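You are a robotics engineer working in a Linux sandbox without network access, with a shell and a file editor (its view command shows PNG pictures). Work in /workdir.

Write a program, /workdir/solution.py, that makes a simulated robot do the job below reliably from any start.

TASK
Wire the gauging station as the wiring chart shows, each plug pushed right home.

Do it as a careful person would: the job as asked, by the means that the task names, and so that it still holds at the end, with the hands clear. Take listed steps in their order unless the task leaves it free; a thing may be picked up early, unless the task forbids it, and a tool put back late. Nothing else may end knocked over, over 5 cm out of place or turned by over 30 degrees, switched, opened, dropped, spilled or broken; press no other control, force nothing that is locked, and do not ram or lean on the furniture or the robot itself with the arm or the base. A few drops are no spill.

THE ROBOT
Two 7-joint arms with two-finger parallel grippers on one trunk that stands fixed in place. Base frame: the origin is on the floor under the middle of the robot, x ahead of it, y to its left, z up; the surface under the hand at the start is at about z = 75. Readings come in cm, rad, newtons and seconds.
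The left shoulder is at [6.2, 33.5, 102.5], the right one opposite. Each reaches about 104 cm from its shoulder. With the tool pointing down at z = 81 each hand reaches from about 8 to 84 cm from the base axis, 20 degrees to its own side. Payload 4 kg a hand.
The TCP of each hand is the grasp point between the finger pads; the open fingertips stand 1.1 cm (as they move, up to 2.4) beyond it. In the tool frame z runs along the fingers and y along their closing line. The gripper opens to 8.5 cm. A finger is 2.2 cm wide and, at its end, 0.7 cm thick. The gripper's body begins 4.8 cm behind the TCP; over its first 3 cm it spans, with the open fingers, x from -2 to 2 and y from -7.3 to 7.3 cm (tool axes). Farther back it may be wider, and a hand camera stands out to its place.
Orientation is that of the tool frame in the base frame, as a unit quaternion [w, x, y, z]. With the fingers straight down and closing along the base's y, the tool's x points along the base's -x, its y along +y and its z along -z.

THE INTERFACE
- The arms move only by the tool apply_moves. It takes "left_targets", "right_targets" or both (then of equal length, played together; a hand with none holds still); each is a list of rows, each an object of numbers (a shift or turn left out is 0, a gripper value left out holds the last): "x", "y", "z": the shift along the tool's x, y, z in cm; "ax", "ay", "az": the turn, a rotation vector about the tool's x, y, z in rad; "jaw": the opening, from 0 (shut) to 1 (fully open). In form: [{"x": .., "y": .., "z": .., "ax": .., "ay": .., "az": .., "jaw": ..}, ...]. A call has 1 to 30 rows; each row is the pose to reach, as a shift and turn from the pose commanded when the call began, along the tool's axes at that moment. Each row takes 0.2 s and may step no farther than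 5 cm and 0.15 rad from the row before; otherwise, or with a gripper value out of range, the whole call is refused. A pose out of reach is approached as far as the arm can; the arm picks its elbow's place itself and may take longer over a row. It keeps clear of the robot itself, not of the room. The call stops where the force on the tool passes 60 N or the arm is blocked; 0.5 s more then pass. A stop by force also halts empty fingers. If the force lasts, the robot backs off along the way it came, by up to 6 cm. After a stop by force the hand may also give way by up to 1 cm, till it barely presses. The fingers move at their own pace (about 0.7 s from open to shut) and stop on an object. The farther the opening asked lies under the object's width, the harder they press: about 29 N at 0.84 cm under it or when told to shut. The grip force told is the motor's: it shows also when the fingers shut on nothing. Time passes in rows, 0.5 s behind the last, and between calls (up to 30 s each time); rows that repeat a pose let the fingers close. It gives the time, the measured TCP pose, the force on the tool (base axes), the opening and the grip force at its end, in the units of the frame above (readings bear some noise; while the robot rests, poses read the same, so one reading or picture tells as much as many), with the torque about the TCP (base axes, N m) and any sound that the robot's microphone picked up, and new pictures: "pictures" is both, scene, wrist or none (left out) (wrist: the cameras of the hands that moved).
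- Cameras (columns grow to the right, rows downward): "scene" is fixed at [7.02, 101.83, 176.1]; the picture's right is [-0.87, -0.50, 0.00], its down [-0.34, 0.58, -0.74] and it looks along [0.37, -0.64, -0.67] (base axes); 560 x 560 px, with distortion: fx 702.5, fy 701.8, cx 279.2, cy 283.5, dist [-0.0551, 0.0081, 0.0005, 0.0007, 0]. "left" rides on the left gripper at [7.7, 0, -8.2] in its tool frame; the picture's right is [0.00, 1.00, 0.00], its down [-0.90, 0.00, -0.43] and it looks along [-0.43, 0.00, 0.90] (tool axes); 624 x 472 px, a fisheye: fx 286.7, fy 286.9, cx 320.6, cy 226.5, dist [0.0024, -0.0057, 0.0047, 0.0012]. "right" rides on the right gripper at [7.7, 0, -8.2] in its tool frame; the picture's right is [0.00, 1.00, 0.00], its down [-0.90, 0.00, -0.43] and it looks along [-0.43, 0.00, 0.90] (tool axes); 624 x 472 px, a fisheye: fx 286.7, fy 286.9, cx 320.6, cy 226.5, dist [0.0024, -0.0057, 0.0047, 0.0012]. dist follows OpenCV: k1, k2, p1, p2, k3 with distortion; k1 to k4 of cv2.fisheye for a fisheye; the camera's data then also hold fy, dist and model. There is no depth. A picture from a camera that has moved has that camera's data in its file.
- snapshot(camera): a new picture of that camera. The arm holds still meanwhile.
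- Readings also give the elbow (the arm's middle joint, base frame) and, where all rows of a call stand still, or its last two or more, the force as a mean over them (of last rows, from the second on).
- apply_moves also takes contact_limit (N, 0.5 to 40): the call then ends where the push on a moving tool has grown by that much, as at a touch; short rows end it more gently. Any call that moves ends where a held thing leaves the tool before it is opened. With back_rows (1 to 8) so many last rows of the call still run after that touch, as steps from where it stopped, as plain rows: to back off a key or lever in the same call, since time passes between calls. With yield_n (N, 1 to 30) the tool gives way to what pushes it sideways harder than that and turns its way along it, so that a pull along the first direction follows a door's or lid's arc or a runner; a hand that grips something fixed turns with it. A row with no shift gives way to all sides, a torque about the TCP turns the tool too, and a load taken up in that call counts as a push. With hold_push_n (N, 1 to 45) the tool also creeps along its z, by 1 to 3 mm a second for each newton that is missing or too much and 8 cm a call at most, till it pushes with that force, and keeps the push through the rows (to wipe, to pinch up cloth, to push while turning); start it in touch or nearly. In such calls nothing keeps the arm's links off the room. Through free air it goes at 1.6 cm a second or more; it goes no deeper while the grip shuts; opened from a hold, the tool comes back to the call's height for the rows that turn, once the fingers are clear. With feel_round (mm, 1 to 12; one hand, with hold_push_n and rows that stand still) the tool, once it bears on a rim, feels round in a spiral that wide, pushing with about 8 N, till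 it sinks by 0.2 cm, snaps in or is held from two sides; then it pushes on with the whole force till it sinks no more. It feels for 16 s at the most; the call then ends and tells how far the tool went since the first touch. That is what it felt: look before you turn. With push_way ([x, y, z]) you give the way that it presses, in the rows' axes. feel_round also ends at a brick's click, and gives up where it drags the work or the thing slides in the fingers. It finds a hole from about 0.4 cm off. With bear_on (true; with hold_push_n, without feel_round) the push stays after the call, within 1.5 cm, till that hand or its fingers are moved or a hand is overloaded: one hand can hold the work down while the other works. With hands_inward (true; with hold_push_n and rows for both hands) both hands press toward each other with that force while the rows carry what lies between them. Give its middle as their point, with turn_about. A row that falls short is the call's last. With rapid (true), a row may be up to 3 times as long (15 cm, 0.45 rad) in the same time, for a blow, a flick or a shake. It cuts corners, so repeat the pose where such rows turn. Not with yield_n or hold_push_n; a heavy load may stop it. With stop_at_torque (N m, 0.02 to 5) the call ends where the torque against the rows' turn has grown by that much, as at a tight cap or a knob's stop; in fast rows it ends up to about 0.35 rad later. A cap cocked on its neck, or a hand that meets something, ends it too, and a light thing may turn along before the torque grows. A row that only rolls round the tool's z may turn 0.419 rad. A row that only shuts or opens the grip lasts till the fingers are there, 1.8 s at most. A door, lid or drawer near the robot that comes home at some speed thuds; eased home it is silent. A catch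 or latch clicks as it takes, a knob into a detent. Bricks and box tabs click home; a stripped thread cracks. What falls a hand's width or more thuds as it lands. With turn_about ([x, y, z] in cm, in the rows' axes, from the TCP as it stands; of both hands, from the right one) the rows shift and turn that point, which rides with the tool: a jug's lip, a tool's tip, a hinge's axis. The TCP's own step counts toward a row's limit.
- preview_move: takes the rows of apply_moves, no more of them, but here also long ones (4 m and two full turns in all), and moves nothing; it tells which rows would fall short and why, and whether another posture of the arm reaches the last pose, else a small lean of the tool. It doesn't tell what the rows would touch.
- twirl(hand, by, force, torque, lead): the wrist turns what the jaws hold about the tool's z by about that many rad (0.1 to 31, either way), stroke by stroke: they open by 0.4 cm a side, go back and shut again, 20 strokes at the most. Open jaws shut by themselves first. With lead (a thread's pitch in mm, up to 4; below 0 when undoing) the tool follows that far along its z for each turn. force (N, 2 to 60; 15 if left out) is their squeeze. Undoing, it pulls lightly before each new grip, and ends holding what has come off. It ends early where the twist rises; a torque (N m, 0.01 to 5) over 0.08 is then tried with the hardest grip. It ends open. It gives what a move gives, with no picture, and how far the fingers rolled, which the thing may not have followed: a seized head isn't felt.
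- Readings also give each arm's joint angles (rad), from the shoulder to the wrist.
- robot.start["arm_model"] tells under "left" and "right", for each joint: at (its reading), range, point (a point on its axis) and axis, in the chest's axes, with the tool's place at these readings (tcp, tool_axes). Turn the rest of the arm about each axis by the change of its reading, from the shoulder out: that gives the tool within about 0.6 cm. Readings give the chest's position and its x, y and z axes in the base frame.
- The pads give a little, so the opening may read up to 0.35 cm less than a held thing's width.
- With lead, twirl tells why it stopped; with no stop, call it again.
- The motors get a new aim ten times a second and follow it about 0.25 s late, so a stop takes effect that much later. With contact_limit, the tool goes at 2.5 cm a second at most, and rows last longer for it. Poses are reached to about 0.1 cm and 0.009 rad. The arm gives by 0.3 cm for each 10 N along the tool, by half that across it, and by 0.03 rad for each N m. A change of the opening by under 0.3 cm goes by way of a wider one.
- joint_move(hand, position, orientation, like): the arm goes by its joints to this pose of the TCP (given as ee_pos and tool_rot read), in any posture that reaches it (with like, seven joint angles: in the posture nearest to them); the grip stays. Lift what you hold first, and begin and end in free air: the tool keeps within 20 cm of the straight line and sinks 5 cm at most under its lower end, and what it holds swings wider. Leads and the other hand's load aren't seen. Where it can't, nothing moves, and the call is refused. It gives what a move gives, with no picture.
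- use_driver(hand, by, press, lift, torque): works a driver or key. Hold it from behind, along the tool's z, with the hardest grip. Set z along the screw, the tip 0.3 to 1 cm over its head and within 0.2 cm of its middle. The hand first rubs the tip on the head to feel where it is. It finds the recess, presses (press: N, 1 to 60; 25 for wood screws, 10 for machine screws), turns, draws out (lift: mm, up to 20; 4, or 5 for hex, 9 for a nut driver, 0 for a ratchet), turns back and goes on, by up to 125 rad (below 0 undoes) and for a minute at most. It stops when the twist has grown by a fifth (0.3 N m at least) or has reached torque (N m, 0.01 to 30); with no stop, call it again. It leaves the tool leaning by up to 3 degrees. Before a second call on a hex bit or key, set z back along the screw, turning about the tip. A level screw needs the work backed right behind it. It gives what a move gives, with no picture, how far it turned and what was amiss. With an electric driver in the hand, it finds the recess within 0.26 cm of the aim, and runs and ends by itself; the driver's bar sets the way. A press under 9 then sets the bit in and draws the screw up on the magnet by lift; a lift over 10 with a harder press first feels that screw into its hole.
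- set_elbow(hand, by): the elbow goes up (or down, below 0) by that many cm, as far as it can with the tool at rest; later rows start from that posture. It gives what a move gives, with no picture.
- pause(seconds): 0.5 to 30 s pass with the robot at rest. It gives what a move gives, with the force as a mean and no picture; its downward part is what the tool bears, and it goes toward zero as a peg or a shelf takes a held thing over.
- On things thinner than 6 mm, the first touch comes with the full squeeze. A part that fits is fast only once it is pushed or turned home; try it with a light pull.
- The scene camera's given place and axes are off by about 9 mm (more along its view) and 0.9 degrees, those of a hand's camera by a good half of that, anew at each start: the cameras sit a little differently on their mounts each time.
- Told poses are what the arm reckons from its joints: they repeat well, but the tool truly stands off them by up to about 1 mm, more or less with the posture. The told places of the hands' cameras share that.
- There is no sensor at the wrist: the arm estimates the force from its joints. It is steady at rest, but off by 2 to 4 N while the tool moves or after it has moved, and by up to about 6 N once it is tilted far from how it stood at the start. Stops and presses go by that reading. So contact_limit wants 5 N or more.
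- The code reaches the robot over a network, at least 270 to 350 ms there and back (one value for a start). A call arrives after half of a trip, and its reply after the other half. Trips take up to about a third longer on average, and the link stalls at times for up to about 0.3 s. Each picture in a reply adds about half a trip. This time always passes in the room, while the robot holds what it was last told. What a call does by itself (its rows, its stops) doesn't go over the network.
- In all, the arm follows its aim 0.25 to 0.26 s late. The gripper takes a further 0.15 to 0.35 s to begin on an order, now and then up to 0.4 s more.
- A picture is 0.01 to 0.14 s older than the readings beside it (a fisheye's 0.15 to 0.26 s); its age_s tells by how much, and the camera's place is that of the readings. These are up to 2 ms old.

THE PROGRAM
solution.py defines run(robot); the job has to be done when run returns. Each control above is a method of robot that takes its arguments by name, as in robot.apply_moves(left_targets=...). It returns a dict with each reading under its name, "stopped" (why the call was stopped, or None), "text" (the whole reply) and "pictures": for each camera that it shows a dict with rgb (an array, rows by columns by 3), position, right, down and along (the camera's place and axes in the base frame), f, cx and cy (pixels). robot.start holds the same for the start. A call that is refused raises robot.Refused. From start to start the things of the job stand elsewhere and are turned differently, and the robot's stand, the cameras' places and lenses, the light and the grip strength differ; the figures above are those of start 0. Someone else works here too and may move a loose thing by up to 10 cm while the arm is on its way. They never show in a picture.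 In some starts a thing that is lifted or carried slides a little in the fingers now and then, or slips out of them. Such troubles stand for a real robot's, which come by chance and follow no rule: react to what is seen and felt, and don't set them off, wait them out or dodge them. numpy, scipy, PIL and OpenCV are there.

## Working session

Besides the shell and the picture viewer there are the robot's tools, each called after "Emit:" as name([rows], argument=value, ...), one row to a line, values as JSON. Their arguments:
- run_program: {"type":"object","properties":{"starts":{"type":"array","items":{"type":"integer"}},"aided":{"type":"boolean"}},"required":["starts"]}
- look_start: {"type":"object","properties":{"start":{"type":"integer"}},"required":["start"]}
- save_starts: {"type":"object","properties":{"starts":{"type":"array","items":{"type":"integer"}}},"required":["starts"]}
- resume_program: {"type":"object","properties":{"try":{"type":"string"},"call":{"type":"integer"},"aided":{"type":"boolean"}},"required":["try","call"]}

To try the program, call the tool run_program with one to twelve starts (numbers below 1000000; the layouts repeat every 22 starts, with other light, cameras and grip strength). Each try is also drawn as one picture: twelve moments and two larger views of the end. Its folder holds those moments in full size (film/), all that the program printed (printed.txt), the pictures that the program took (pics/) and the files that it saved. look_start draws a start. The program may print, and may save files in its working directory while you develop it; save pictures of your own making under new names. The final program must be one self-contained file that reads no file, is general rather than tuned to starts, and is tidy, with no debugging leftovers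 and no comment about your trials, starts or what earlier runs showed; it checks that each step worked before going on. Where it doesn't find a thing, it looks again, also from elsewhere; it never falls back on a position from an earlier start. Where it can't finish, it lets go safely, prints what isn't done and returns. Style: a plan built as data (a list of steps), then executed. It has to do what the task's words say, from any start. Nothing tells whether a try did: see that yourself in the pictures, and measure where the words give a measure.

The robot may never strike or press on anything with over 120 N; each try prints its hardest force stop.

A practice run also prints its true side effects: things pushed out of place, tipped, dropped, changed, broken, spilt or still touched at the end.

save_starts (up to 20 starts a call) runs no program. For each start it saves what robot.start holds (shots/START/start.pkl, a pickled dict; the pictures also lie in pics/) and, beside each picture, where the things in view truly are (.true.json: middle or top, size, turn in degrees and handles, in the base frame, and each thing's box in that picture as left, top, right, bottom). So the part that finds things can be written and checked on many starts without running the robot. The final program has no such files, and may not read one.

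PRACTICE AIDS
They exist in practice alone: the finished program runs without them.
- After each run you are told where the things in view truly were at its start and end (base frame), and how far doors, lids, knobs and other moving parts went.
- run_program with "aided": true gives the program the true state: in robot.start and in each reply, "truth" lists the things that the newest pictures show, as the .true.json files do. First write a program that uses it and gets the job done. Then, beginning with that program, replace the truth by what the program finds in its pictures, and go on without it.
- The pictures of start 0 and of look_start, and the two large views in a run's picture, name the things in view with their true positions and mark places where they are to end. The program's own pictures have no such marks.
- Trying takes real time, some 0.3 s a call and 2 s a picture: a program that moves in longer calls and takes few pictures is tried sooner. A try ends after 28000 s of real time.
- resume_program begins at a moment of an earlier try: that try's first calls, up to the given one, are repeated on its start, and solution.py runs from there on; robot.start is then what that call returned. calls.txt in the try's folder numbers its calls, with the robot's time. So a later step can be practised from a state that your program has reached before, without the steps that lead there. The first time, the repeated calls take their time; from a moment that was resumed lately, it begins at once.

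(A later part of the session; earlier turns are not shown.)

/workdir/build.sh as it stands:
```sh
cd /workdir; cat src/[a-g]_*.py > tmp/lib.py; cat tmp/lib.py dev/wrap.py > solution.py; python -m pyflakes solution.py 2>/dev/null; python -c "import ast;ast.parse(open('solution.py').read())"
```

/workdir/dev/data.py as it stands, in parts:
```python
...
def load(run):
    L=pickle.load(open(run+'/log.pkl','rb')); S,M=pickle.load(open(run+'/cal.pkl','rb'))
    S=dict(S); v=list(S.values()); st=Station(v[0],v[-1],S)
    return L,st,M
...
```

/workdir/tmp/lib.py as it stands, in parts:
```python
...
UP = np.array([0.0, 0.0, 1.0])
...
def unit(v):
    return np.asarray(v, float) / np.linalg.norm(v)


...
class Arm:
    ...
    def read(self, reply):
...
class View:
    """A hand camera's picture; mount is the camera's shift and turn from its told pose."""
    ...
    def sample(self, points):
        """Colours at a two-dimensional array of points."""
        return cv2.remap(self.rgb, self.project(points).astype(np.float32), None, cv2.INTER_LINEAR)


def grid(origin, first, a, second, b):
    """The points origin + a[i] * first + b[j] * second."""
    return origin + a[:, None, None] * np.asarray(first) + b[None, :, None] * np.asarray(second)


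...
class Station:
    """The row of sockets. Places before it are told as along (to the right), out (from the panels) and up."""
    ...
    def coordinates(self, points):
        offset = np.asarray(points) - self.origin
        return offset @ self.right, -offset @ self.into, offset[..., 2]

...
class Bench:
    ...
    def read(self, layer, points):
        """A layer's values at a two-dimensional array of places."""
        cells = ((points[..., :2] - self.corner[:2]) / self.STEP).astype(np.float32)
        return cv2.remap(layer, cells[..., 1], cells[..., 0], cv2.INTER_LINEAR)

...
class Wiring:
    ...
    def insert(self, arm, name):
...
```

View /workdir/tmp/a.png

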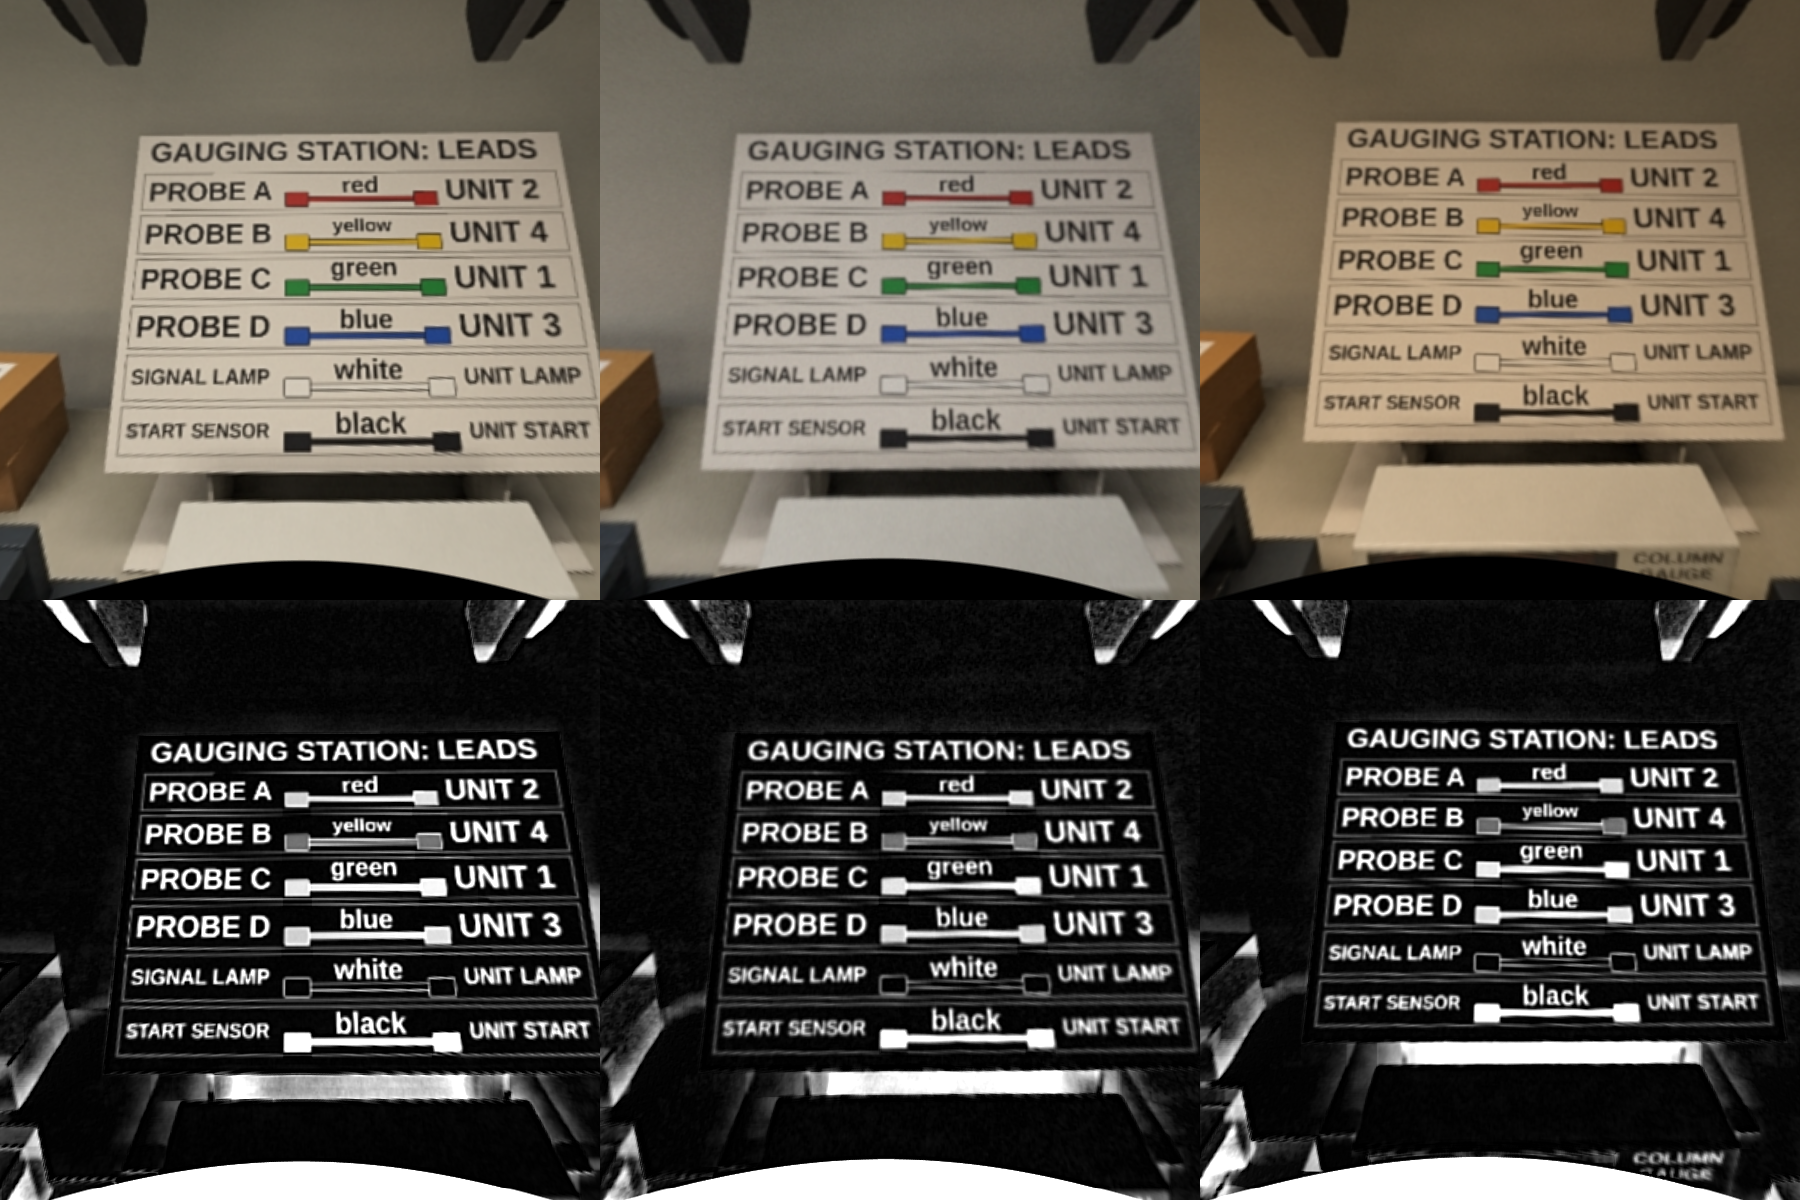

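```bash
cd /workdir && cat > src/f_chart.py <<'E'
# ---------------------------------------------------------------- the wiring chart

Lead = namedtuple("Lead", "colour sockets")
# The sockets as they follow each other in the row, from left to right.
SOCKETS = ["probe A", "probe B", "probe C", "probe D", "unit 1", "unit 2", "unit 3", "unit 4",
           "unit lamp", "unit start", "signal lamp", "start sensor"]
# Logarithm of each ink's red, green and blue over those of the paper.
INKS = {"red": (-0.1, -1.3, -1.3), "yellow": (0.0, -0.25, -1.6), "green": (-1.4, -0.4, -1.1),
        "blue": (-1.6, -1.0, -0.2), "white": (0.0, 0.0, 0.0), "black": (-1.6, -1.6, -1.6)}


def lettering(ink):
    """A line of print and its last sign, each cropped and brought to a common size and contrast."""
    ink = ink / (ink.max() + 1e-6)
    labels, _ = ndimage.label(ink > 0.55)
    signs = [box for box in ndimage.find_objects(labels) if 10 <= box[0].stop - box[0].start < len(ink) - 2]
    if len(signs) < 2:
        return np.zeros(96 * 16 + 14 * 16)
    last = max(signs, key=lambda box: box[1].stop)
    line = ink[min(box[0].start for box in signs):max(box[0].stop for box in signs),
               min(box[1].start for box in signs):last[1].stop]
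    last = ink[last][:, -(last[0].stop - last[0].start) * 9 // 8:]
    parts = [cv2.GaussianBlur(cv2.resize(part, size, interpolation=cv2.INTER_AREA), (0, 0), blur).ravel()
             for part, size, blur in ((line, (96, 16), 2.0), (last, (14, 16), 1.2))]
    return np.concatenate([unit(part - part.mean() + 1e-6) for part in parts]) / np.sqrt(2)


def printed(name):
    sheet = cv2.putText(np.zeros((90, 700), np.uint8), name.upper(), (10, 70), cv2.FONT_HERSHEY_SIMPLEX, 2, 255, 5)
    return lettering(sheet.astype(np.float32))


def drawn_leads(tint):
    """The leads that a chart draws with solid plugs, as (row, left plug's column, right plug's column)."""
    solid = ndimage.binary_opening(tint.min(-1) < -0.6, np.ones((13, 19)))
    blocks = [((rows.start + rows.stop) / 2, (columns.start + columns.stop) / 2)
              for rows, columns in ndimage.find_objects(ndimage.label(solid)[0])
              if rows.stop - rows.start < 32 and columns.stop - columns.start < 45]
    pairs = np.array([((a[0] + b[0]) / 2, a[1], b[1]) for a in blocks for b in blocks
                      if abs(a[0] - b[0]) < 8 and 110 < b[1] - a[1] < 260]).reshape(-1, 3)
    return max((pairs[np.abs(pairs[:, 1:] - pair[1:]).max(1) < 25] for pair in pairs), key=len, default=pairs)


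def read_chart(view, station):
    """The leads that the chart behind the station lists, or None if it cannot be read."""
    ticks, down = np.arange(-30.0, 30.0, 0.06), -UP * np.cos(0.52) - station.into * np.sin(0.52)
    image = view.sample(grid(view.pos + 30.0 * station.into - 14.0 * UP, down, ticks, station.right, ticks)) + 3
    paper = cv2.morphologyEx(cv2.GaussianBlur(image, (0, 0), 1.5), cv2.MORPH_CLOSE, np.ones((35, 35)))
    tint, ink = np.log(image / paper), 1 - image.sum(2) / paper.sum(2)
    drawn = drawn_leads(tint)
    if len(drawn) < 4:
        return None
    pitch = np.diff(np.sort(drawn[:, 0])).min()
    lines = np.polyfit(np.round((drawn[:, 0] - drawn[:, 0].min()) / pitch), drawn, 1)
    names, best, best_score = np.array([printed(name) for name in SOCKETS]), None, 0.5
    for first in (0, -1, -2):
        labels, shades = [], []
        for number in range(first, first + len(INKS)):
            row, left, right = lines[0] * number + lines[1]
            span = right - left
            for middle in (left - 0.68 * span, right + 0.63 * span):
                labels.append(lettering(cv2.getRectSubPix(ink, (int(1.08 * span), int(0.72 * pitch)),
                                                          (middle, row - 0.17 * pitch))))
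            shades.append(cv2.getRectSubPix(tint, (9, 5), (left, row)).mean((0, 1)))
        likeness = np.array(labels) @ names.T
        order = optimize.linear_sum_assignment(-likeness)
        unlike = np.linalg.norm(np.array(shades)[:, None] - np.array(list(INKS.values())), axis=-1)
        colours = optimize.linear_sum_assignment(unlike)
        DBG.append((likeness, np.array(shades), unlike))
        if likeness[order].min() > best_score and unlike[colours].max() < 1.2:
            best_score = likeness[order].min()
            best = [Lead(list(INKS)[colour], (SOCKETS[a], SOCKETS[b]))
                    for colour, (a, b) in zip(colours[1], order[1].reshape(-1, 2))]
    return best
E
sh build.sh; cat > tmp/t17.py <<'E'
import sys; sys.path.insert(0,'dev')
import data
from data import *
data.DBG=DBG=[]
ims=[];allL=[];sh=[]
truth=[0,5,1,7,2,4,3,6,10,8,11,9]
for r in sorted(glob.glob('runs/010_start*')+glob.glob('runs/011_start*')):
    L=pickle.load(open(r+'/log.pkl','rb'))
    if len(L)<15: continue
    v=View(L[12],np.zeros(6)); st=Station(np.array([60,30,79.]),np.array([60,-30,79.]))
    DBG.clear(); t=time.time(); c=read_chart(v,st)
    ok= c is not None and [SOCKETS.index(n) for l in c for n in l.sockets]==truth and [l.colour for l in c]==list(INKS)
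    if DBG:
        lk=DBG[0][0][:,truth]; d=np.diag(lk); mar=(d[:,None]+d[None]-lk-lk.T+9*np.eye(12)).min()
        allL.append(lk); sh.append(DBG[0][1])
        print(r,ok,round(time.time()-t,2),d,'margin %.2f'%mar, np.diag(DBG[0][2]).max().round(2))
    else: print(r,'none')
print(np.mean(allL,0)); print(np.mean(sh,0),np.std(sh,0))
E
python tmp/t17.py
```

```text
runs/010_start0 False 0.44 [0.88 0.72 0.86 0.63 0.91 0.24 0.91 0.67 0.89 0.82 0.85 0.88] margin -0.12 0.17
runs/010_start1 False 0.37 [0.86 0.72 0.8  0.58 0.89 0.3  0.91 0.65 0.86 0.82 0.79 0.87] margin -0.13 0.18
runs/010_start10 False 0.37 [0.84 0.67 0.88 0.57 0.88 0.35 0.9  0.68 0.88 0.86 0.81 0.87] margin -0.06 0.28
runs/010_start11 False 0.36 [0.87 0.69 0.82 0.64 0.91 0.23 0.9  0.63 0.9  0.84 0.85 0.88] margin -0.13 0.3
runs/010_start2 False 0.35 [0.87 0.7  0.85 0.58 0.89 0.2  0.91 0.69 0.7  0.81 0.78 0.86] margin -0.18 0.19
runs/010_start3 False 0.43 [0.88 0.7  0.89 0.6  0.87 0.32 0.9  0.7  0.84 0.71 0.69 0.85] margin -0.03 0.17
runs/010_start4 False 0.43 [0.86 0.69 0.8  0.55 0.87 0.32 0.87 0.68 0.79 0.7  0.66 0.82] margin -0.09 0.3
runs/010_start5 False 0.81 [0.87 0.69 0.86 0.52 0.88 0.22 0.88 0.71 0.33 0.69 0.45 0.81] margin -0.24 0.2
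runs/010_start6 False 0.46 [0.87 0.72 0.84 0.63 0.88 0.25 0.9  0.65 0.89 0.86 0.87 0.88] margin -0.12 0.25
runs/010_start7 False 0.41 [0.88 0.7  0.81 0.57 0.9  0.26 0.9  0.7  0.2  0.79 0.73 0.86] margin -0.13 0.2
runs/010_start8 False 0.42 [0.88 0.7  0.87 0.59 0.88 0.3  0.91 0.68 0.89 0.82 0.83 0.87] margin -0.09 0.24
runs/010_start9 False 0.36 [0.87 0.75 0.88 0.57 0.9  0.17 0.9  0.71 0.86 0.89 0.86 0.88] margin -0.22 0.19
runs/011_start12 False 0.38 [0.85 0.71 0.84 0.58 0.88 0.28 0.89 0.68 0.84 0.75 0.75 0.86] margin -0.15 0.2
runs/011_start13 False 0.36 [0.9  0.71 0.84 0.6  0.89 0.3  0.9  0.69 0.9  0.85 0.84 0.88] margin -0.08 0.21
runs/011_start14 False 0.37 [0.86 0.72 0.87 0.57 0.89 0.19 0.9  0.64 0.89 0.87 0.9  0.89] margin -0.17 0.17
runs/011_start15 False 0.36 [0.86 0.68 0.88 0.56 0.89 0.17 0.9  0.7  0.67 0.81 0.71 0.77] margin -0.20 0.24
runs/011_start17 False 0.41 [0.89 0.75 0.82 0.57 0.87 0.18 0.91 0.69 0.89 0.86 0.86 0.87] margin -0.18 0.34
runs/011_start18 False 0.36 [0.88 0.7  0.88 0.6  0.87 0.22 0.9  0.67 0.34 0.88 0.82 0.89] margin -0.11 0.21
runs/011_start19 False 0.37 [0.88 0.73 0.84 0.6  0.88 0.24 0.91 0.67 0.88 0.89 0.89 0.88] margin -0.12 0.2
runs/011_start20 False 0.37 [0.87 0.73 0.87 0.62 0.89 0.21 0.91 0.67 0.91 0.86 0.73 0.88] margin -0.10 0.18
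runs/011_start21 False 0.36 [0.89 0.68 0.84 0.67 0.91 0.22 0.91 0.7  0.9  0.86 0.85 0.88] margin -0.09 0.18
[[ 0.87 -0.01  0.17  0.39  0.19  0.15  0.17  0.13 -0.26 -0.17  0.05 -0.13]
 [ 0.14  0.71  0.3   0.    0.28  0.36  0.31  0.44  0.04 -0.04 -0.05  0.05]
 [ 0.24  0.15  0.85 -0.09  0.61  0.13  0.73  0.22  0.13  0.23  0.37 -0.24]
 [ 0.49  0.1   0.07  0.59  0.15  0.63  0.06  0.38 -0.19 -0.29 -0.13 -0.13]
 [ 0.14  0.21  0.59 -0.14  0.89  0.03  0.67  0.13 -0.05  0.05  0.14 -0.06]
 [ 0.36  0.47  0.06  0.32  0.18  0.25  0.09  0.35 -0.25 -0.34 -0.23  0.22]
 [ 0.11  0.2   0.78 -0.19  0.72  0.16  0.9   0.26  0.04  0.15  0.22 -0.21]
 [ 0.18  0.55  0.42  0.06  0.27  0.67  0.38  0.68 -0.09 -0.17 -0.02 -0.02]
 [-0.15  0.01  0.02  0.06 -0.11 -0.15 -0.02 -0.14  0.77  0.47  0.17  0.01]
 [-0.16 -0.12 -0.02 -0.09 -0.13 -0.24 -0.03 -0.28  0.55  0.82  0.43  0.26]
 [ 0.08 -0.13  0.23 -0.08  0.03 -0.    0.13 -0.21  0.26  0.57  0.79  0.03]
 [-0.11  0.07 -0.3   0.1  -0.13  0.01 -0.26  0.03 -0.04  0.17  0.13  0.86]]
[[-0.17 -1.18 -1.21]
 [-0.   -0.12 -1.48]
 [-1.35 -0.39 -1.03]
 [-1.45 -0.86 -0.16]
 [-0.01 -0.01 -0.01]
 [-1.57 -1.56 -1.48]] [[0.02 0.05 0.05]
 [0.   0.02 0.06]
 [0.05 0.04 0.05]
 [0.03 0.04 0.01]
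 [0.   0.   0.  ]
 [0.04 0.04 0.04]]
```

```bash
cd /workdir && python - <<'E'
import re
s=open('src/f_chart.py').read()
a=s.index('def lettering'); b=s.index('def drawn_leads')
s=s[:a]+'''def lettering(ink):
    """A line of print and its last sign, each cropped and brought to a common size and contrast."""
    ink = ink / (ink.max() + 1e-6)
    signs = [box for box in ndimage.find_objects(ndimage.label(ink > 0.6)[0])
             if 12 <= box[0].stop - box[0].start < len(ink) - 2 and box[1].stop - box[1].start > 4]
    if len(signs) < 2:
        return np.zeros(96 * 16 + 16 * 16)
    top, bottom = np.median([(rows.start, rows.stop) for rows, _ in signs], axis=0).astype(int)
    rows, columns = max(signs, key=lambda box: box[1].stop)
    line = ink[top:bottom, min(box[1].start for box in signs):columns.stop]
    last = ink[rows, columns][:, rows.start - rows.stop:]
    last = np.pad(last, ((0, 0), ((len(last) - last.shape[1]) // 2,) * 2))
    parts = [cv2.GaussianBlur(cv2.resize(part, size, interpolation=cv2.INTER_AREA), (0, 0), blur).ravel()
             for part, size, blur in ((line, (96, 16), 2.0), (last, (16, 16), 1.0))]
    return np.concatenate([unit(part - part.mean() + 1e-6) for part in parts]) / np.sqrt(2)


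def printed(name):
    if FONT == 'pil':
        from PIL import Image, ImageDraw, ImageFont
        im = Image.new('L', (700, 90)); ImageDraw.Draw(im).text((10, 10), name.upper(), 255, ImageFont.load_default(60), stroke_width=THICK)
        return lettering(np.float32(im))
    sheet = cv2.putText(np.zeros((90, 700), np.uint8), name.upper(), (10, 70), FONT, 2, 255, THICK)
    return lettering(sheet.astype(np.float32))


'''+s[b:]
open('src/f_chart.py','w').write(s)
E
sh build.sh; cat > tmp/t17.py <<'E'
import sys; sys.path.insert(0,'dev')
import data
from data import *
data.DBG=DBG=[]
truth=[0,5,1,7,2,4,3,6,10,8,11,9]
V=[]
for r in sorted(glob.glob('runs/010_start*')+glob.glob('runs/011_start*')):
    L=pickle.load(open(r+'/log.pkl','rb'))
    if len(L)>=15: V.append(View(L[12],np.zeros(6)))
st=Station(np.array([60,30,79.]),np.array([60,-30,79.]))
for f,t in [('pil',1),('pil',2),(0,6),(2,5),(3,5),(4,4)]:
    data.FONT=f; data.THICK=t; allL=[]; M=[];oks=0
    for v in V:
        DBG.clear(); c=read_chart(v,st)
        oks+= c is not None and [SOCKETS.index(n) for l in c for n in l.sockets]==truth and [l.colour for l in c]==list(INKS)
        lk=DBG[0][0][:,truth]; d=np.diag(lk); M.append((d[:,None]+d[None]-lk-lk.T+9*np.eye(12)).min()); allL.append(d)
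    print(f,t,oks,'margin',np.min(M).round(2),np.mean(M).round(2),np.min(allL,0),np.mean(allL,0))
E
python tmp/t17.py
```

```text
pil 1 13 margin -0.14 0.17 [0.84 0.91 0.7  0.9  0.84 0.6  0.84 0.9  0.14 0.7  0.1  0.71] [0.88 0.94 0.76 0.94 0.9  0.72 0.9  0.94 0.7  0.83 0.57 0.8 ]
pil 2 12 margin -0.15 0.15 [0.83 0.92 0.63 0.9  0.79 0.63 0.78 0.91 0.12 0.69 0.04 0.72] [0.87 0.94 0.7  0.94 0.86 0.75 0.86 0.94 0.69 0.82 0.53 0.8 ]
0 6 12 margin -0.23 0.12 [0.77 0.72 0.66 0.59 0.74 0.63 0.63 0.69 0.12 0.67 0.15 0.77] [0.81 0.74 0.73 0.64 0.8  0.68 0.73 0.72 0.68 0.79 0.57 0.83]
2 5 5 margin -0.26 0.13 [0.67 0.71 0.5  0.63 0.66 0.66 0.51 0.68 0.08 0.59 0.03 0.8 ] [0.73 0.72 0.57 0.67 0.72 0.7  0.62 0.7  0.64 0.71 0.46 0.86]
3 5 5 margin -0.18 0.09 [ 0.6   0.69  0.55  0.67  0.7   0.76  0.55  0.73  0.13  0.52 -0.02  0.71] [0.66 0.73 0.61 0.7  0.77 0.81 0.62 0.77 0.6  0.6  0.4  0.75]
4 4 5 margin -0.16 0.08 [ 0.58  0.65  0.52  0.63  0.71  0.73  0.48  0.7   0.13  0.46 -0.02  0.66] [0.65 0.69 0.58 0.66 0.76 0.78 0.56 0.74 0.58 0.55 0.38 0.72]
```

```bash
cd /workdir && python - <<'E'
import re
s=open('src/f_chart.py').read()
a=s.index('def lettering'); b=s.index('def printed')
s=s[:a]+'''def lettering(ink):
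    """A line of print and its last sign, each cropped and brought to a common size and contrast."""
    profile = cv2.dilate(ink, np.ones((1, 9))).mean(1)
    bands = ndimage.label(profile > (profile.min() + profile.max()) / 2)[0]
    line = ink[bands == np.bincount(bands, profile * (bands > 0)).argmax()]
    height, profile = len(line), line.max(0)
    runs = ndimage.label(ndimage.maximum_filter1d(profile > 0.65 * profile.max(), height * 3 // 4 + 1))[0]
    columns = np.flatnonzero((runs == np.bincount(runs, runs > 0).argmax()) & (profile > 0.65 * profile.max()))
    line = line[:, columns.min():columns.max() + 1] if len(columns) else line
    parts = [cv2.GaussianBlur(cv2.resize(part, size, interpolation=cv2.INTER_AREA), (0, 0), blur).ravel()
             for part, size, blur in ((line, (96, 16), 2.0), (line[:, -height:], (16, 16), 1.2))]
    return np.concatenate([unit(part - part.mean() + 1e-6) for part in parts]) / np.sqrt(2)


'''+s[b:]
open('src/f_chart.py','w').write(s)
E
sh build.sh; python tmp/t17.py
```

```text
pil 1 1 margin -0.35 -0.06 [ 0.06  0.92  0.6   0.12 -0.05  0.32  0.03  0.94 -0.28  0.41  0.15 -0.08] [0.79 0.96 0.76 0.9  0.86 0.54 0.86 0.97 0.34 0.71 0.56 0.47]
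pil 2 1 margin -0.33 -0.06 [ 0.05  0.93  0.59  0.11 -0.06  0.36  0.05  0.94 -0.24  0.44  0.17 -0.04] [0.77 0.97 0.74 0.89 0.83 0.58 0.84 0.96 0.33 0.71 0.55 0.5 ]
0 6 0 margin -1.25 -0.25 [ 0.05  0.68 -0.06  0.11  0.09 -0.08 -0.06  0.7  -0.22  0.47  0.12  0.17] [ 0.74  0.73 -0.    0.57  0.76  0.04  0.04  0.73  0.36  0.72  0.57  0.64]
2 5 0 margin -0.89 -0.1 [ 0.01  0.67 -0.12  0.09  0.24  0.01 -0.1   0.66 -0.18  0.4   0.15  0.18] [ 0.67  0.72 -0.06  0.61  0.3   0.11 -0.01  0.69  0.32  0.57  0.48  0.68]
3 5 0 margin -0.67 -0.03 [-0.05  0.64  0.58  0.02  0.19  0.02  0.22  0.75 -0.27  0.32  0.03 -0.  ] [0.6  0.71 0.72 0.6  0.25 0.1  0.67 0.78 0.28 0.55 0.45 0.51]
4 4 0 margin -0.39 -0.13 [-0.06  0.27  0.    0.06  0.17  0.03 -0.15  0.16 -0.28  0.32  0.04 -0.01] [0.59 0.31 0.15 0.56 0.24 0.19 0.01 0.18 0.29 0.52 0.39 0.26]
```

```bash
cd /workdir && cat > tmp/t18.py <<'E'
import sys; sys.path.insert(0,'dev')
import data
from data import *
data.DBG=DBG=[]; data.FONT='pil'; data.THICK=1
crops=[]; old=data.lettering
def spy(ink): crops.append(ink); return old(ink)
data.lettering=spy
st=Station(np.array([60,30,79.]),np.array([60,-30,79.]))
cols=[]
for r in ['runs/010_start0','runs/010_start5','runs/010_start7','runs/011_start18','runs/011_start15','runs/010_start4']:
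    L=pickle.load(open(r+'/log.pkl','rb')); crops.clear()
    read_chart(View(L[12],np.zeros(6)),st)
    cols.append(np.vstack([cv2.copyMakeBorder(cv2.resize(np.clip(c*330,0,255).astype(np.uint8),(280,56)),2,2,2,2,0,value=128) for c in crops[12:24]]))
    print(crops[12].shape)
cv2.imwrite('tmp/a.png',np.hstack(cols))
E
python tmp/t18.py
```

```text
(43, 191)
(41, 187)
(41, 183)
(41, 185)
(42, 189)
(42, 189)
```

View /workdir/tmp/a.png

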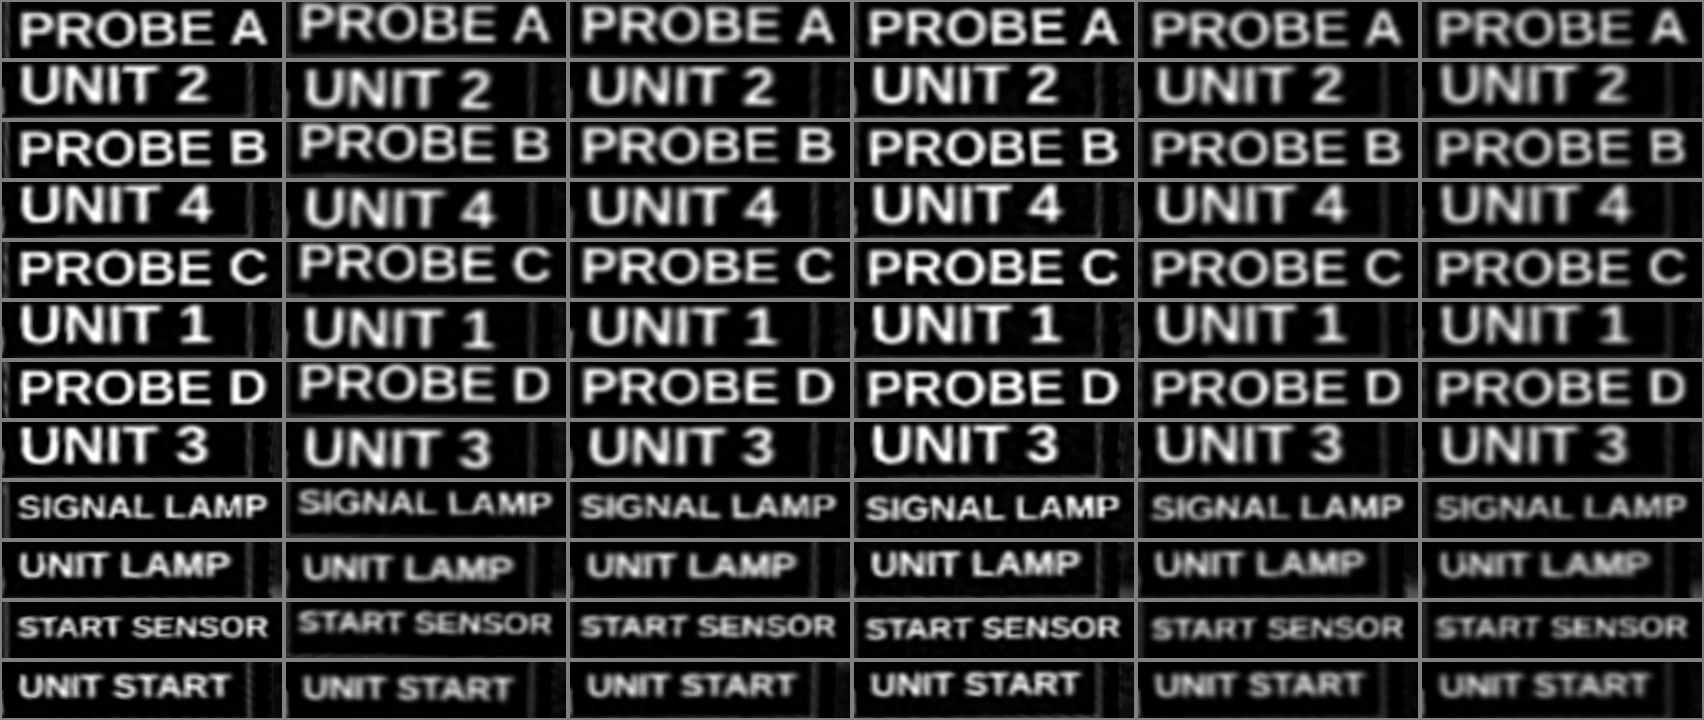

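```bash
cd /workdir && python - <<'E'
import re
s=open('src/f_chart.py').read()
a=s.index('def lettering'); b=s.index('def printed')
s=s[:a]+'''def lettering(ink):
    """A line of print and its last sign, each cropped and brought to a common size and contrast."""
    strong = ink >= 0.5 * ink.max()
    rows = np.flatnonzero(strong.sum(1) >= 0.3 * strong.sum(1).max())
    line = ink[rows.min():rows.max() + 1]
    columns = np.flatnonzero(line.max(0) >= 0.6 * line.max())
    line = line[:, columns.min():columns.max() + 1]
    parts = [cv2.GaussianBlur(cv2.resize(part, size, interpolation=cv2.INTER_AREA), (0, 0), blur).ravel()
             for part, size, blur in ((line, (96, 16), 2.0), (line[:, -len(line):], (16, 16), 1.2))]
    return np.concatenate([unit(part - part.mean() + 1e-6) for part in parts]) / np.sqrt(2)


'''+s[b:]
s=s.replace("int(0.72 * pitch)","int(0.76 * pitch)").replace("row - 0.17 * pitch","row - 0.2 * pitch")
open('src/f_chart.py','w').write(s)
E
sh build.sh; python tmp/t17.py
```

```text
pil 1 9 margin -0.07 0.01 [0.87 0.93 0.66 0.92 0.84 0.37 0.75 0.93 0.72 0.74 0.44 0.53] [0.91 0.96 0.78 0.96 0.9  0.56 0.89 0.96 0.8  0.82 0.67 0.69]
pil 2 9 margin -0.08 0.01 [0.85 0.94 0.62 0.92 0.79 0.42 0.72 0.92 0.73 0.78 0.48 0.54] [0.9  0.96 0.75 0.95 0.87 0.61 0.87 0.95 0.79 0.83 0.67 0.68]
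0 6 1 margin -0.21 -0.11 [0.79 0.72 0.57 0.58 0.64 0.34 0.52 0.71 0.73 0.73 0.52 0.69] [0.85 0.75 0.71 0.64 0.75 0.48 0.69 0.73 0.84 0.81 0.71 0.75]
2 5 0 margin -0.24 -0.15 [0.7  0.7  0.43 0.62 0.55 0.36 0.45 0.66 0.62 0.64 0.46 0.73] [0.77 0.73 0.58 0.67 0.67 0.49 0.6  0.7  0.72 0.7  0.57 0.78]
3 5 13 margin 0.1 0.12 [0.65 0.69 0.56 0.61 0.59 0.73 0.49 0.76 0.61 0.49 0.27 0.57] [0.71 0.73 0.69 0.67 0.7  0.8  0.65 0.78 0.73 0.62 0.56 0.67]
4 4 11 margin 0.11 0.13 [0.63 0.67 0.51 0.57 0.56 0.69 0.42 0.74 0.58 0.4  0.23 0.48] [0.69 0.71 0.65 0.64 0.67 0.77 0.59 0.76 0.7  0.55 0.55 0.63]
```

```bash
cd /workdir && python - <<'E'
import re
s=open('src/f_chart.py').read()
a=s.index('def lettering'); b=s.index('def drawn_leads')
s=s[:a]+'''def lettering(ink):
    """A line of print and, if it stands alone, its last sign, each brought to a common size and contrast."""
    strong = ink >= 0.5 * ink.max()
    rows = np.flatnonzero(strong.sum(1) >= 0.3 * strong.sum(1).max())
    line = ink[rows.min():rows.max() + 1]
    height, columns = len(line), np.flatnonzero(line.max(0) >= 0.6 * line.max())
    line = line[:, columns[0]:columns[-1] + 1]
    last = columns[-1] - columns[np.diff(columns, prepend=0).argmax() if len(columns) < 2 else np.diff(columns).argmax() + 1] + 1
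    sign = np.pad(line[:, -last:], ((0, 0), (max(height - last, 0) // 2,) * 2)) if last < 1.3 * height else line
    parts = [cv2.GaussianBlur(cv2.resize(part, size, interpolation=cv2.INTER_AREA), (0, 0), blur).ravel()
             for part, size, blur in ((line, (96, 16), 2.0), (sign, (16, 16) if last < 1.3 * height else (64, 4), 1.0))]
    return np.concatenate([unit(part - part.mean() + 1e-6) for part in parts]) / np.sqrt(2)


def printed(name, font):
    sheet = cv2.putText(np.zeros((90, 700), np.uint8), name.upper(), (10, 70), font, 2, 255, THICK)
    return lettering(sheet.astype(np.float32))


'''+s[b:]
s=s.replace("names, best, best_score = np.array([printed(name) for name in SOCKETS]), None, 0.5","names, best, best_score = np.array([[printed(name, font) for name in SOCKETS] for font in FONT]), None, 0.45")
s=s.replace("likeness = np.array(labels) @ names.T","likeness = (names @ np.array(labels).T).max(0).T")
open('src/f_chart.py','w').write(s)
s=open('tmp/t17.py').read().replace("[('pil',1),('pil',2),(0,6),(2,5),(3,5),(4,4)]","[((0,),6),((0,3),5),((0,3),7),((0,4),6),((2,3),6)]")
open('tmp/t17.py','w').write(s)
E
sh build.sh; python tmp/t17.py
```

```text
(0,) 6 21 margin 0.12 0.15 [0.81 0.71 0.64 0.63 0.75 0.64 0.74 0.67 0.84 0.83 0.84 0.8 ] [0.85 0.74 0.79 0.67 0.81 0.68 0.79 0.7  0.86 0.84 0.87 0.82]
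(0, 3) 5 21 margin 0.14 0.16 [0.81 0.71 0.64 0.69 0.75 0.77 0.74 0.7  0.84 0.83 0.84 0.8 ] [0.85 0.74 0.79 0.72 0.81 0.82 0.79 0.76 0.86 0.84 0.87 0.82]
(0, 3) 7 21 margin 0.13 0.16 [0.8  0.74 0.61 0.68 0.71 0.78 0.69 0.71 0.84 0.83 0.85 0.78] [0.84 0.76 0.77 0.71 0.78 0.82 0.76 0.75 0.86 0.84 0.88 0.82]
(0, 4) 6 21 margin 0.13 0.16 [0.81 0.71 0.64 0.65 0.75 0.76 0.74 0.71 0.84 0.83 0.84 0.8 ] [0.85 0.74 0.79 0.68 0.81 0.8  0.79 0.75 0.86 0.84 0.87 0.82]
(2, 3) 6 21 margin 0.13 0.15 [0.72 0.71 0.57 0.69 0.73 0.77 0.62 0.7  0.84 0.76 0.8  0.79] [0.77 0.73 0.68 0.72 0.77 0.82 0.7  0.76 0.86 0.79 0.85 0.82]
```

```bash
cd /workdir && grep -B1 '## insert.*False' runs/013_start*/trace.txt | cut -c1-420; grep -B1 '## insert.*True' runs/013_start1/trace.txt | head -4 | cut -c1-420; cat tmp/t13.py | head -30; grep -h '## rake\|## tow' runs/013_start*/trace.txt
```

```text
runs/013_start0/trace.txt-161 413.1 apply right [ 68.85 -21.93  81.43] F [-5.2 -0.6 -1.5] w 1.41 lean 0.41 ey -19 insert ['the right tool went since the first touch: [0.68, -0.01, 0.22]', 'stopped in row 3 (right hand): it sank and bears again, or is held from two sides; the commanded pose is now the measured one']
runs/013_start0/trace.txt:## insert start sensor False [-0.16 -0.02  0.22]
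--
runs/013_start11/trace.txt-95 237.2 apply right [ 63.87 -11.    81.94] F [-2.3 -1.   0. ] w 1.4 lean 0.44 ey -13 insert ['the right tool went since the first touch: [0.56, -0.09, 0.77]', 'stopped in row 3 (right hand): it sank and bears again, or is held from two sides; the commanded pose is now the measured one']
runs/013_start11/trace.txt:## insert unit start False [-0.42 -0.05  0.66]
--
runs/013_start11/trace.txt-98 253.6 apply right [ 64.16 -10.88  82.11] F [-2.3 -0.4  0. ] w 1.4 lean 0.47 ey -13 insert ['the right tool went since the first touch: [0.59, 0.09, 0.37]', 'stopped in row 3 (right hand): it sank and bears again, or is held from two sides; the commanded pose is now the measured one']
runs/013_start11/trace.txt:## insert unit start False [-0.34  0.06  0.8 ]
--
runs/013_start11/trace.txt-101 277.7 apply right [ 63.35 -10.26  80.8 ] F [-10.4   0.4  -3.2] w 1.4 lean 0.47 ey -11 insert ['the right tool went since the first touch: [0.03, 0.6, 0.17]']
runs/013_start11/trace.txt:## insert unit start False [-0.8   0.68 -0.44]
--
runs/013_start2/trace.txt-176 449.4 apply left [59.08 -8.28 81.89] F [-10.    1.7   0.3] w 1.4 lean 0.36 ey 15 insert ['the left tool went since the first touch: [0.01, -0.3, 0.5]']
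runs/013_start2/trace.txt:## insert unit 4 False [-0.05 -0.34  0.41]
--
runs/013_start2/trace.txt-179 473.8 apply left [59.07 -7.39 82.31] F [-13.    3.1  -3.2] w 1.4 lean 0.39 ey 16 insert ['the left tool went since the first touch: [0.01, 0.59, 0.16]']
runs/013_start2/trace.txt:## insert unit 4 False [-0.06  0.53  0.83]
--
runs/013_start2/trace.txt-182 498.1 apply left [59.08 -7.4  81.62] F [-10.3   2.7  -2.5] w 1.4 lean 0.40 ey 16 insert ['the left tool went since the first touch: [0.01, 0.55, 0.18]']
runs/013_start2/trace.txt:## insert unit 4 False [-0.04  0.52  0.14]
59 145.3 apply right [64.51 -2.91 81.45] F [-3.   1.4  0.7] w 1.39 lean 0.51 ey -8 insert ['the right tool went since the first touch: [0.74, 0.07, 0.1]', 'heard: snap', 'stopped in row 3 (right hand): it sank and bears again, or is held from two sides; the commanded pose is now the measured one']
## insert unit 4 True [ 0.22 -0.03  0.11]
--
92 218.8 apply left [64.55 26.44 81.13] F [-2.6  0.4  0.1] w 1.39 lean 0.36 ey 38 insert ['the left tool went since the first touch: [0.73, -0.01, 0.1]', 'heard: snap', 'stopped in row 3 (left hand): it sank and bears again, or is held from two sides; the commanded pose is now the measured one']
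import sys,pickle,time,json,glob
exec(open('tmp/lib.py').read())
cal=pickle.load(open('tmp/cal.pkl','rb'))
for s in range(22):
    class Rb: start=pickle.load(open(f'shots/{s}/start.pkl','rb'))
    job=Wiring(Rb); S=cal[s][0]
    st=job.station=Station(S[0],S[-1],dict(zip(job.SOCKETS,S)))
    T={}
    for f in glob.glob(f'/workdir/shots/{s}/pics/*.true.json'):
        for t in json.load(open(f))['things']:
            if 'plug' in t['name']: T[tuple(t['centre'])]=t['name'].split()[0]
    for p,c in T.items():
        ys=[q[1] for q,d in T.items() if d==c]
        job.loose.append(Plug(c,np.array(p),1.57 if (p[1]>np.mean(ys) or len(ys)==1 and p[1]>5) else -1.57,1.0))
    o=''
    for c in TINTS:
        P=sorted(job.plugs(c),key=lambda p:-p.pos[1])
        g=[''.join((x.arm.hand[0].upper() if x.backwards else x.arm.hand[0]) for x in job.grasps(p)) for p in P]
        if any(not any(ch in x for ch in 'lr') for x in g): o+=f' {c}:'+'/'.join((x or '-')+('' if 'l' in x or 'r' in x else '(%.0f,%.0f%s)'%(*st.coordinates(p.pos)[:2],' crowd'*job.crowded(p))) for x,p in zip(g,P))
    print(s,o,[n for n in job.SOCKETS if not any(job.before_socket(a,n) for a in job.arms.values())] or '')
## tow [72.13 30.   40.16] 0.2
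## tow [-5.74 30.   37.44] 0.2
## rake 6.0 0.0
## rake 5.2 0.0
## tow [54.38 10.   45.31] 0.2
## tow [-4.48 30.   38.83] 0.2
## tow [23.89 30.   55.32] 0.6
## tow [31.33 30.   58.02] 0.9
```

```bash
cd /workdir && python - <<'E'
s=open('src/f_chart.py').read()
a=s.index('def lettering'); b=s.index('def drawn_leads')
s=s[:a]+'''def lettering(ink):
    """A line of print and its last word, each cropped and brought to a common size and contrast."""
    strong = (ink >= 0.5 * ink.max()).sum(1)
    rows = np.flatnonzero(strong >= 0.3 * strong.max())
    line = ink[rows[0]:rows[-1] + 1]
    columns = np.flatnonzero(line.max(0) >= 0.6 * line.max())
    word = line[:, columns[np.diff(columns, prepend=columns[0]).argmax()]:columns[-1] + 1]
    height, width = word.shape
    word = np.pad(word, ((0, 0), (max(height - width, 0) // 2,) * 2))
    parts = [cv2.GaussianBlur(cv2.resize(part, size, interpolation=cv2.INTER_AREA), (0, 0), blur).ravel()
             for part, size, blur in ((line[:, columns[0]:columns[-1] + 1], (96, 16), 2.0),
                                      (word, (16, 16) if width < 1.3 * height else (64, 4), 1.0))]
    return np.concatenate([unit(part - part.mean() + 1e-6) for part in parts]) / np.sqrt(2)


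def printed(name):
    sheet = cv2.putText(np.zeros((90, 700), np.uint8), name.upper(), (10, 70), cv2.FONT_HERSHEY_SIMPLEX, 2, 255, 6)
    return lettering(sheet.astype(np.float32))


'''+s[b:]
s=s.replace("names, best, best_score = np.array([[printed(name, font) for name in SOCKETS] for font in FONT]), None, 0.45","names, best, best_score = np.array([printed(name) for name in SOCKETS]), None, 0.45")
s=s.replace("likeness = (names @ np.array(labels).T).max(0).T","likeness = np.array(labels) @ names.T")
s=s.replace("        DBG.append((likeness, np.array(shades), unlike))\n","")
s=s.replace('''    pitch = np.diff(np.sort(drawn[:, 0])).min()
''','''    pitch = max(np.diff(np.sort(drawn[:, 0])).min(), 20.0)
''')
open('src/f_chart.py','w').write(s)
E
sh build.sh; cat > tmp/t17.py <<'E'
import sys; sys.path.insert(0,'dev')
from data import *
truth=[0,5,1,7,2,4,3,6,10,8,11,9]
st=Station(np.array([60,30,79.]),np.array([60,-30,79.])); o=[];bad=[]
for r in sorted(glob.glob('runs/010_start*')+glob.glob('runs/011_start*')):
    L=pickle.load(open(r+'/log.pkl','rb'))
    if len(L)<15: continue
    c=read_chart(View(L[12],np.zeros(6)),st)
    o.append(c is not None and [SOCKETS.index(n) for l in c for n in l.sockets]==truth and [l.colour for l in c]==list(INKS))
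    bad.append(read_chart(View(L[len(o)%12],np.zeros(6)),st))
print(o,bad)
E
python tmp/t17.py
```

```text
[True, True, True, True, True, True, True, True, True, True, True, True, True, True, True, True, True, True, True, True, True] [None, None, None, None, None, None, None, None, None, None, None, None, None, None, None, None, None, None, None, None, None]
```

```bash
cd /workdir && cat > tmp/t19.py <<'E'
import sys,pickle,time,json,glob
exec(open('tmp/lib.py').read())
cal=pickle.load(open('tmp/cal.pkl','rb'))
for s in range(22):
    S=cal[s][0]; st=Station(S[0],S[-1])
    T={}
    for f in glob.glob(f'/workdir/shots/{s}/pics/*.true.json'):
        for t in json.load(open(f))['things']:
            if 'lead' in t['name']: T[t['name'].split()[0]]=sorted({tuple(c) for c in t['corners']},key=lambda c:-c[1])
    o=''
    for c,P in sorted(T.items(),key=lambda kv:-np.mean([p[0] for p in kv[1]])):
        a,b=[st.coordinates(np.array(p))[:2] for p in (P[0],P[-1])]
        o+=' %s(%.0f,%.1f|%.0f,%.1f)'%(c[:3],a[0]-2.5,a[1],b[0]+2.5,b[1])
    print(s,'%.0f'%S[0][0],o)
E
python tmp/t19.py
```

```text
0 72  yel(20,2.5|75,2.3) bla(-5,5.4|50,6.3) blu(16,17.4|70,15.8) red(1,17.4|56,18.2) whi(12,24.5|67,26.0) gre(-11,21.6|43,32.6)
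1 67  yel(14,7.2|69,10.7) bla(-6,16.6|49,12.5) blu(12,15.7|67,17.2) red(-2,22.6|53,22.1) whi(6,24.7|61,23.4) gre(11,33.7|66,27.8)
2 62  blu(21,6.8|76,4.6) bla(-5,8.1|49,3.9) yel(10,4.9|64,12.1) whi(18,24.1|72,15.0) red(-6,24.5|49,20.6) gre(9,32.4|63,29.6)
3 71  bla(-10,2.9|45,4.0) yel(12,9.9|67,15.1) blu(3,16.4|58,18.8) red(-10,23.2|45,19.6) whi(16,22.4|71,21.8) gre(8,31.5|63,29.4)
4 62  yel(17,6.7|71,0.7) bla(-1,13.3|53,3.8) blu(13,15.4|68,15.1) red(6,20.4|61,25.8) whi(8,25.2|63,30.9) gre(-4,27.8|51,31.8)
5 61  blu(14,3.6|69,3.2) red(-0,15.9|54,6.9) bla(11,14.0|66,13.5) yel(6,9.7|60,19.3) whi(11,25.1|66,30.2) gre(-2,25.4|53,30.9)
6 61  yel(11,10.3|66,6.0) red(-4,18.4|49,6.4) bla(-8,13.2|47,12.4) blu(7,15.5|62,17.8) whi(16,23.2|71,21.8) gre(-6,30.0|49,31.2)
7 66  blu(-3,6.5|52,3.6) bla(-4,11.2|51,10.1) yel(5,9.8|60,13.7) red(-2,17.4|52,29.4) whi(10,24.8|64,22.1) gre(9,33.9|63,27.5)
8 71  yel(8,4.6|63,6.9) bla(-4,8.8|50,13.7) red(-9,16.8|45,6.7) blu(16,16.0|70,21.7) whi(16,22.4|71,27.0) gre(-2,29.5|53,29.3)
9 62  blu(21,6.4|76,8.9) yel(5,8.7|59,12.6) bla(-8,18.3|45,6.5) red(-5,23.2|49,18.7) whi(5,24.4|59,27.5) gre(-10,27.0|45,28.2)
10 61  yel(12,4.7|67,3.3) blu(19,3.4|73,11.5) bla(-3,14.2|52,13.4) whi(17,21.8|71,16.6) red(2,24.3|57,22.2) gre(12,28.5|67,32.0)
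11 67  bla(-0,5.0|55,5.1) yel(16,9.7|71,6.0) blu(6,18.4|61,17.8) whi(18,25.3|72,17.4) red(1,22.4|55,22.3) gre(4,30.4|59,31.8)
12 67  yel(10,3.5|64,7.3) bla(-12,5.0|42,12.5) blu(13,14.8|68,14.7) whi(9,23.2|63,20.1) red(-1,25.8|53,21.5) gre(9,29.6|63,33.0)
13 71  yel(11,12.0|64,6.1) bla(3,4.6|57,13.7) red(-10,14.2|43,4.2) blu(19,4.5|73,14.7) whi(9,23.6|64,22.1) gre(-9,24.6|46,32.4)
14 71  yel(9,8.0|64,11.7) bla(0,10.2|54,16.2) blu(8,15.0|63,19.3) red(-6,18.8|49,20.7) gre(-1,24.6|54,30.3) whi(9,24.4|63,31.8)
15 61  blu(8,5.0|63,3.7) bla(-11,4.1|43,12.4) yel(3,9.4|58,10.9) red(-2,26.1|52,20.0) gre(8,28.5|62,27.3) whi(10,24.2|64,32.0)
16 61  blu(17,3.5|71,12.4) yel(8,7.9|63,14.0) bla(11,12.6|66,17.4) red(2,18.3|57,19.7) whi(19,22.7|74,26.8) gre(-6,22.1|48,28.6)
17 66  bla(-3,4.9|52,9.7) yel(6,9.0|61,13.8) blu(21,17.4|75,7.9) red(1,15.9|56,18.9) gre(-6,20.6|48,27.2) whi(15,29.6|69,20.3)
18 72  yel(8,8.1|60,7.9) blu(18,3.6|72,13.1) bla(-11,9.5|44,12.8) red(-4,16.1|51,20.7) whi(5,24.5|60,27.4) gre(-11,25.4|44,29.5)
19 66  yel(11,3.8|66,3.7) bla(-5,13.7|50,13.8) blu(18,15.3|73,18.8) red(-3,23.6|52,21.1) whi(10,32.5|64,22.2) gre(-3,30.8|52,31.4)
20 67  yel(20,2.7|75,1.5) blu(11,5.5|66,2.8) bla(-11,5.2|43,11.8) whi(20,14.4|75,13.4) red(-2,25.3|53,19.6) gre(12,29.7|67,31.8)
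21 61  bla(-9,8.5|45,4.7) yel(17,5.5|71,13.2) blu(3,18.2|58,17.3) red(-6,24.3|48,19.2) whi(16,24.1|70,28.6) gre(6,32.4|61,30.5)
```

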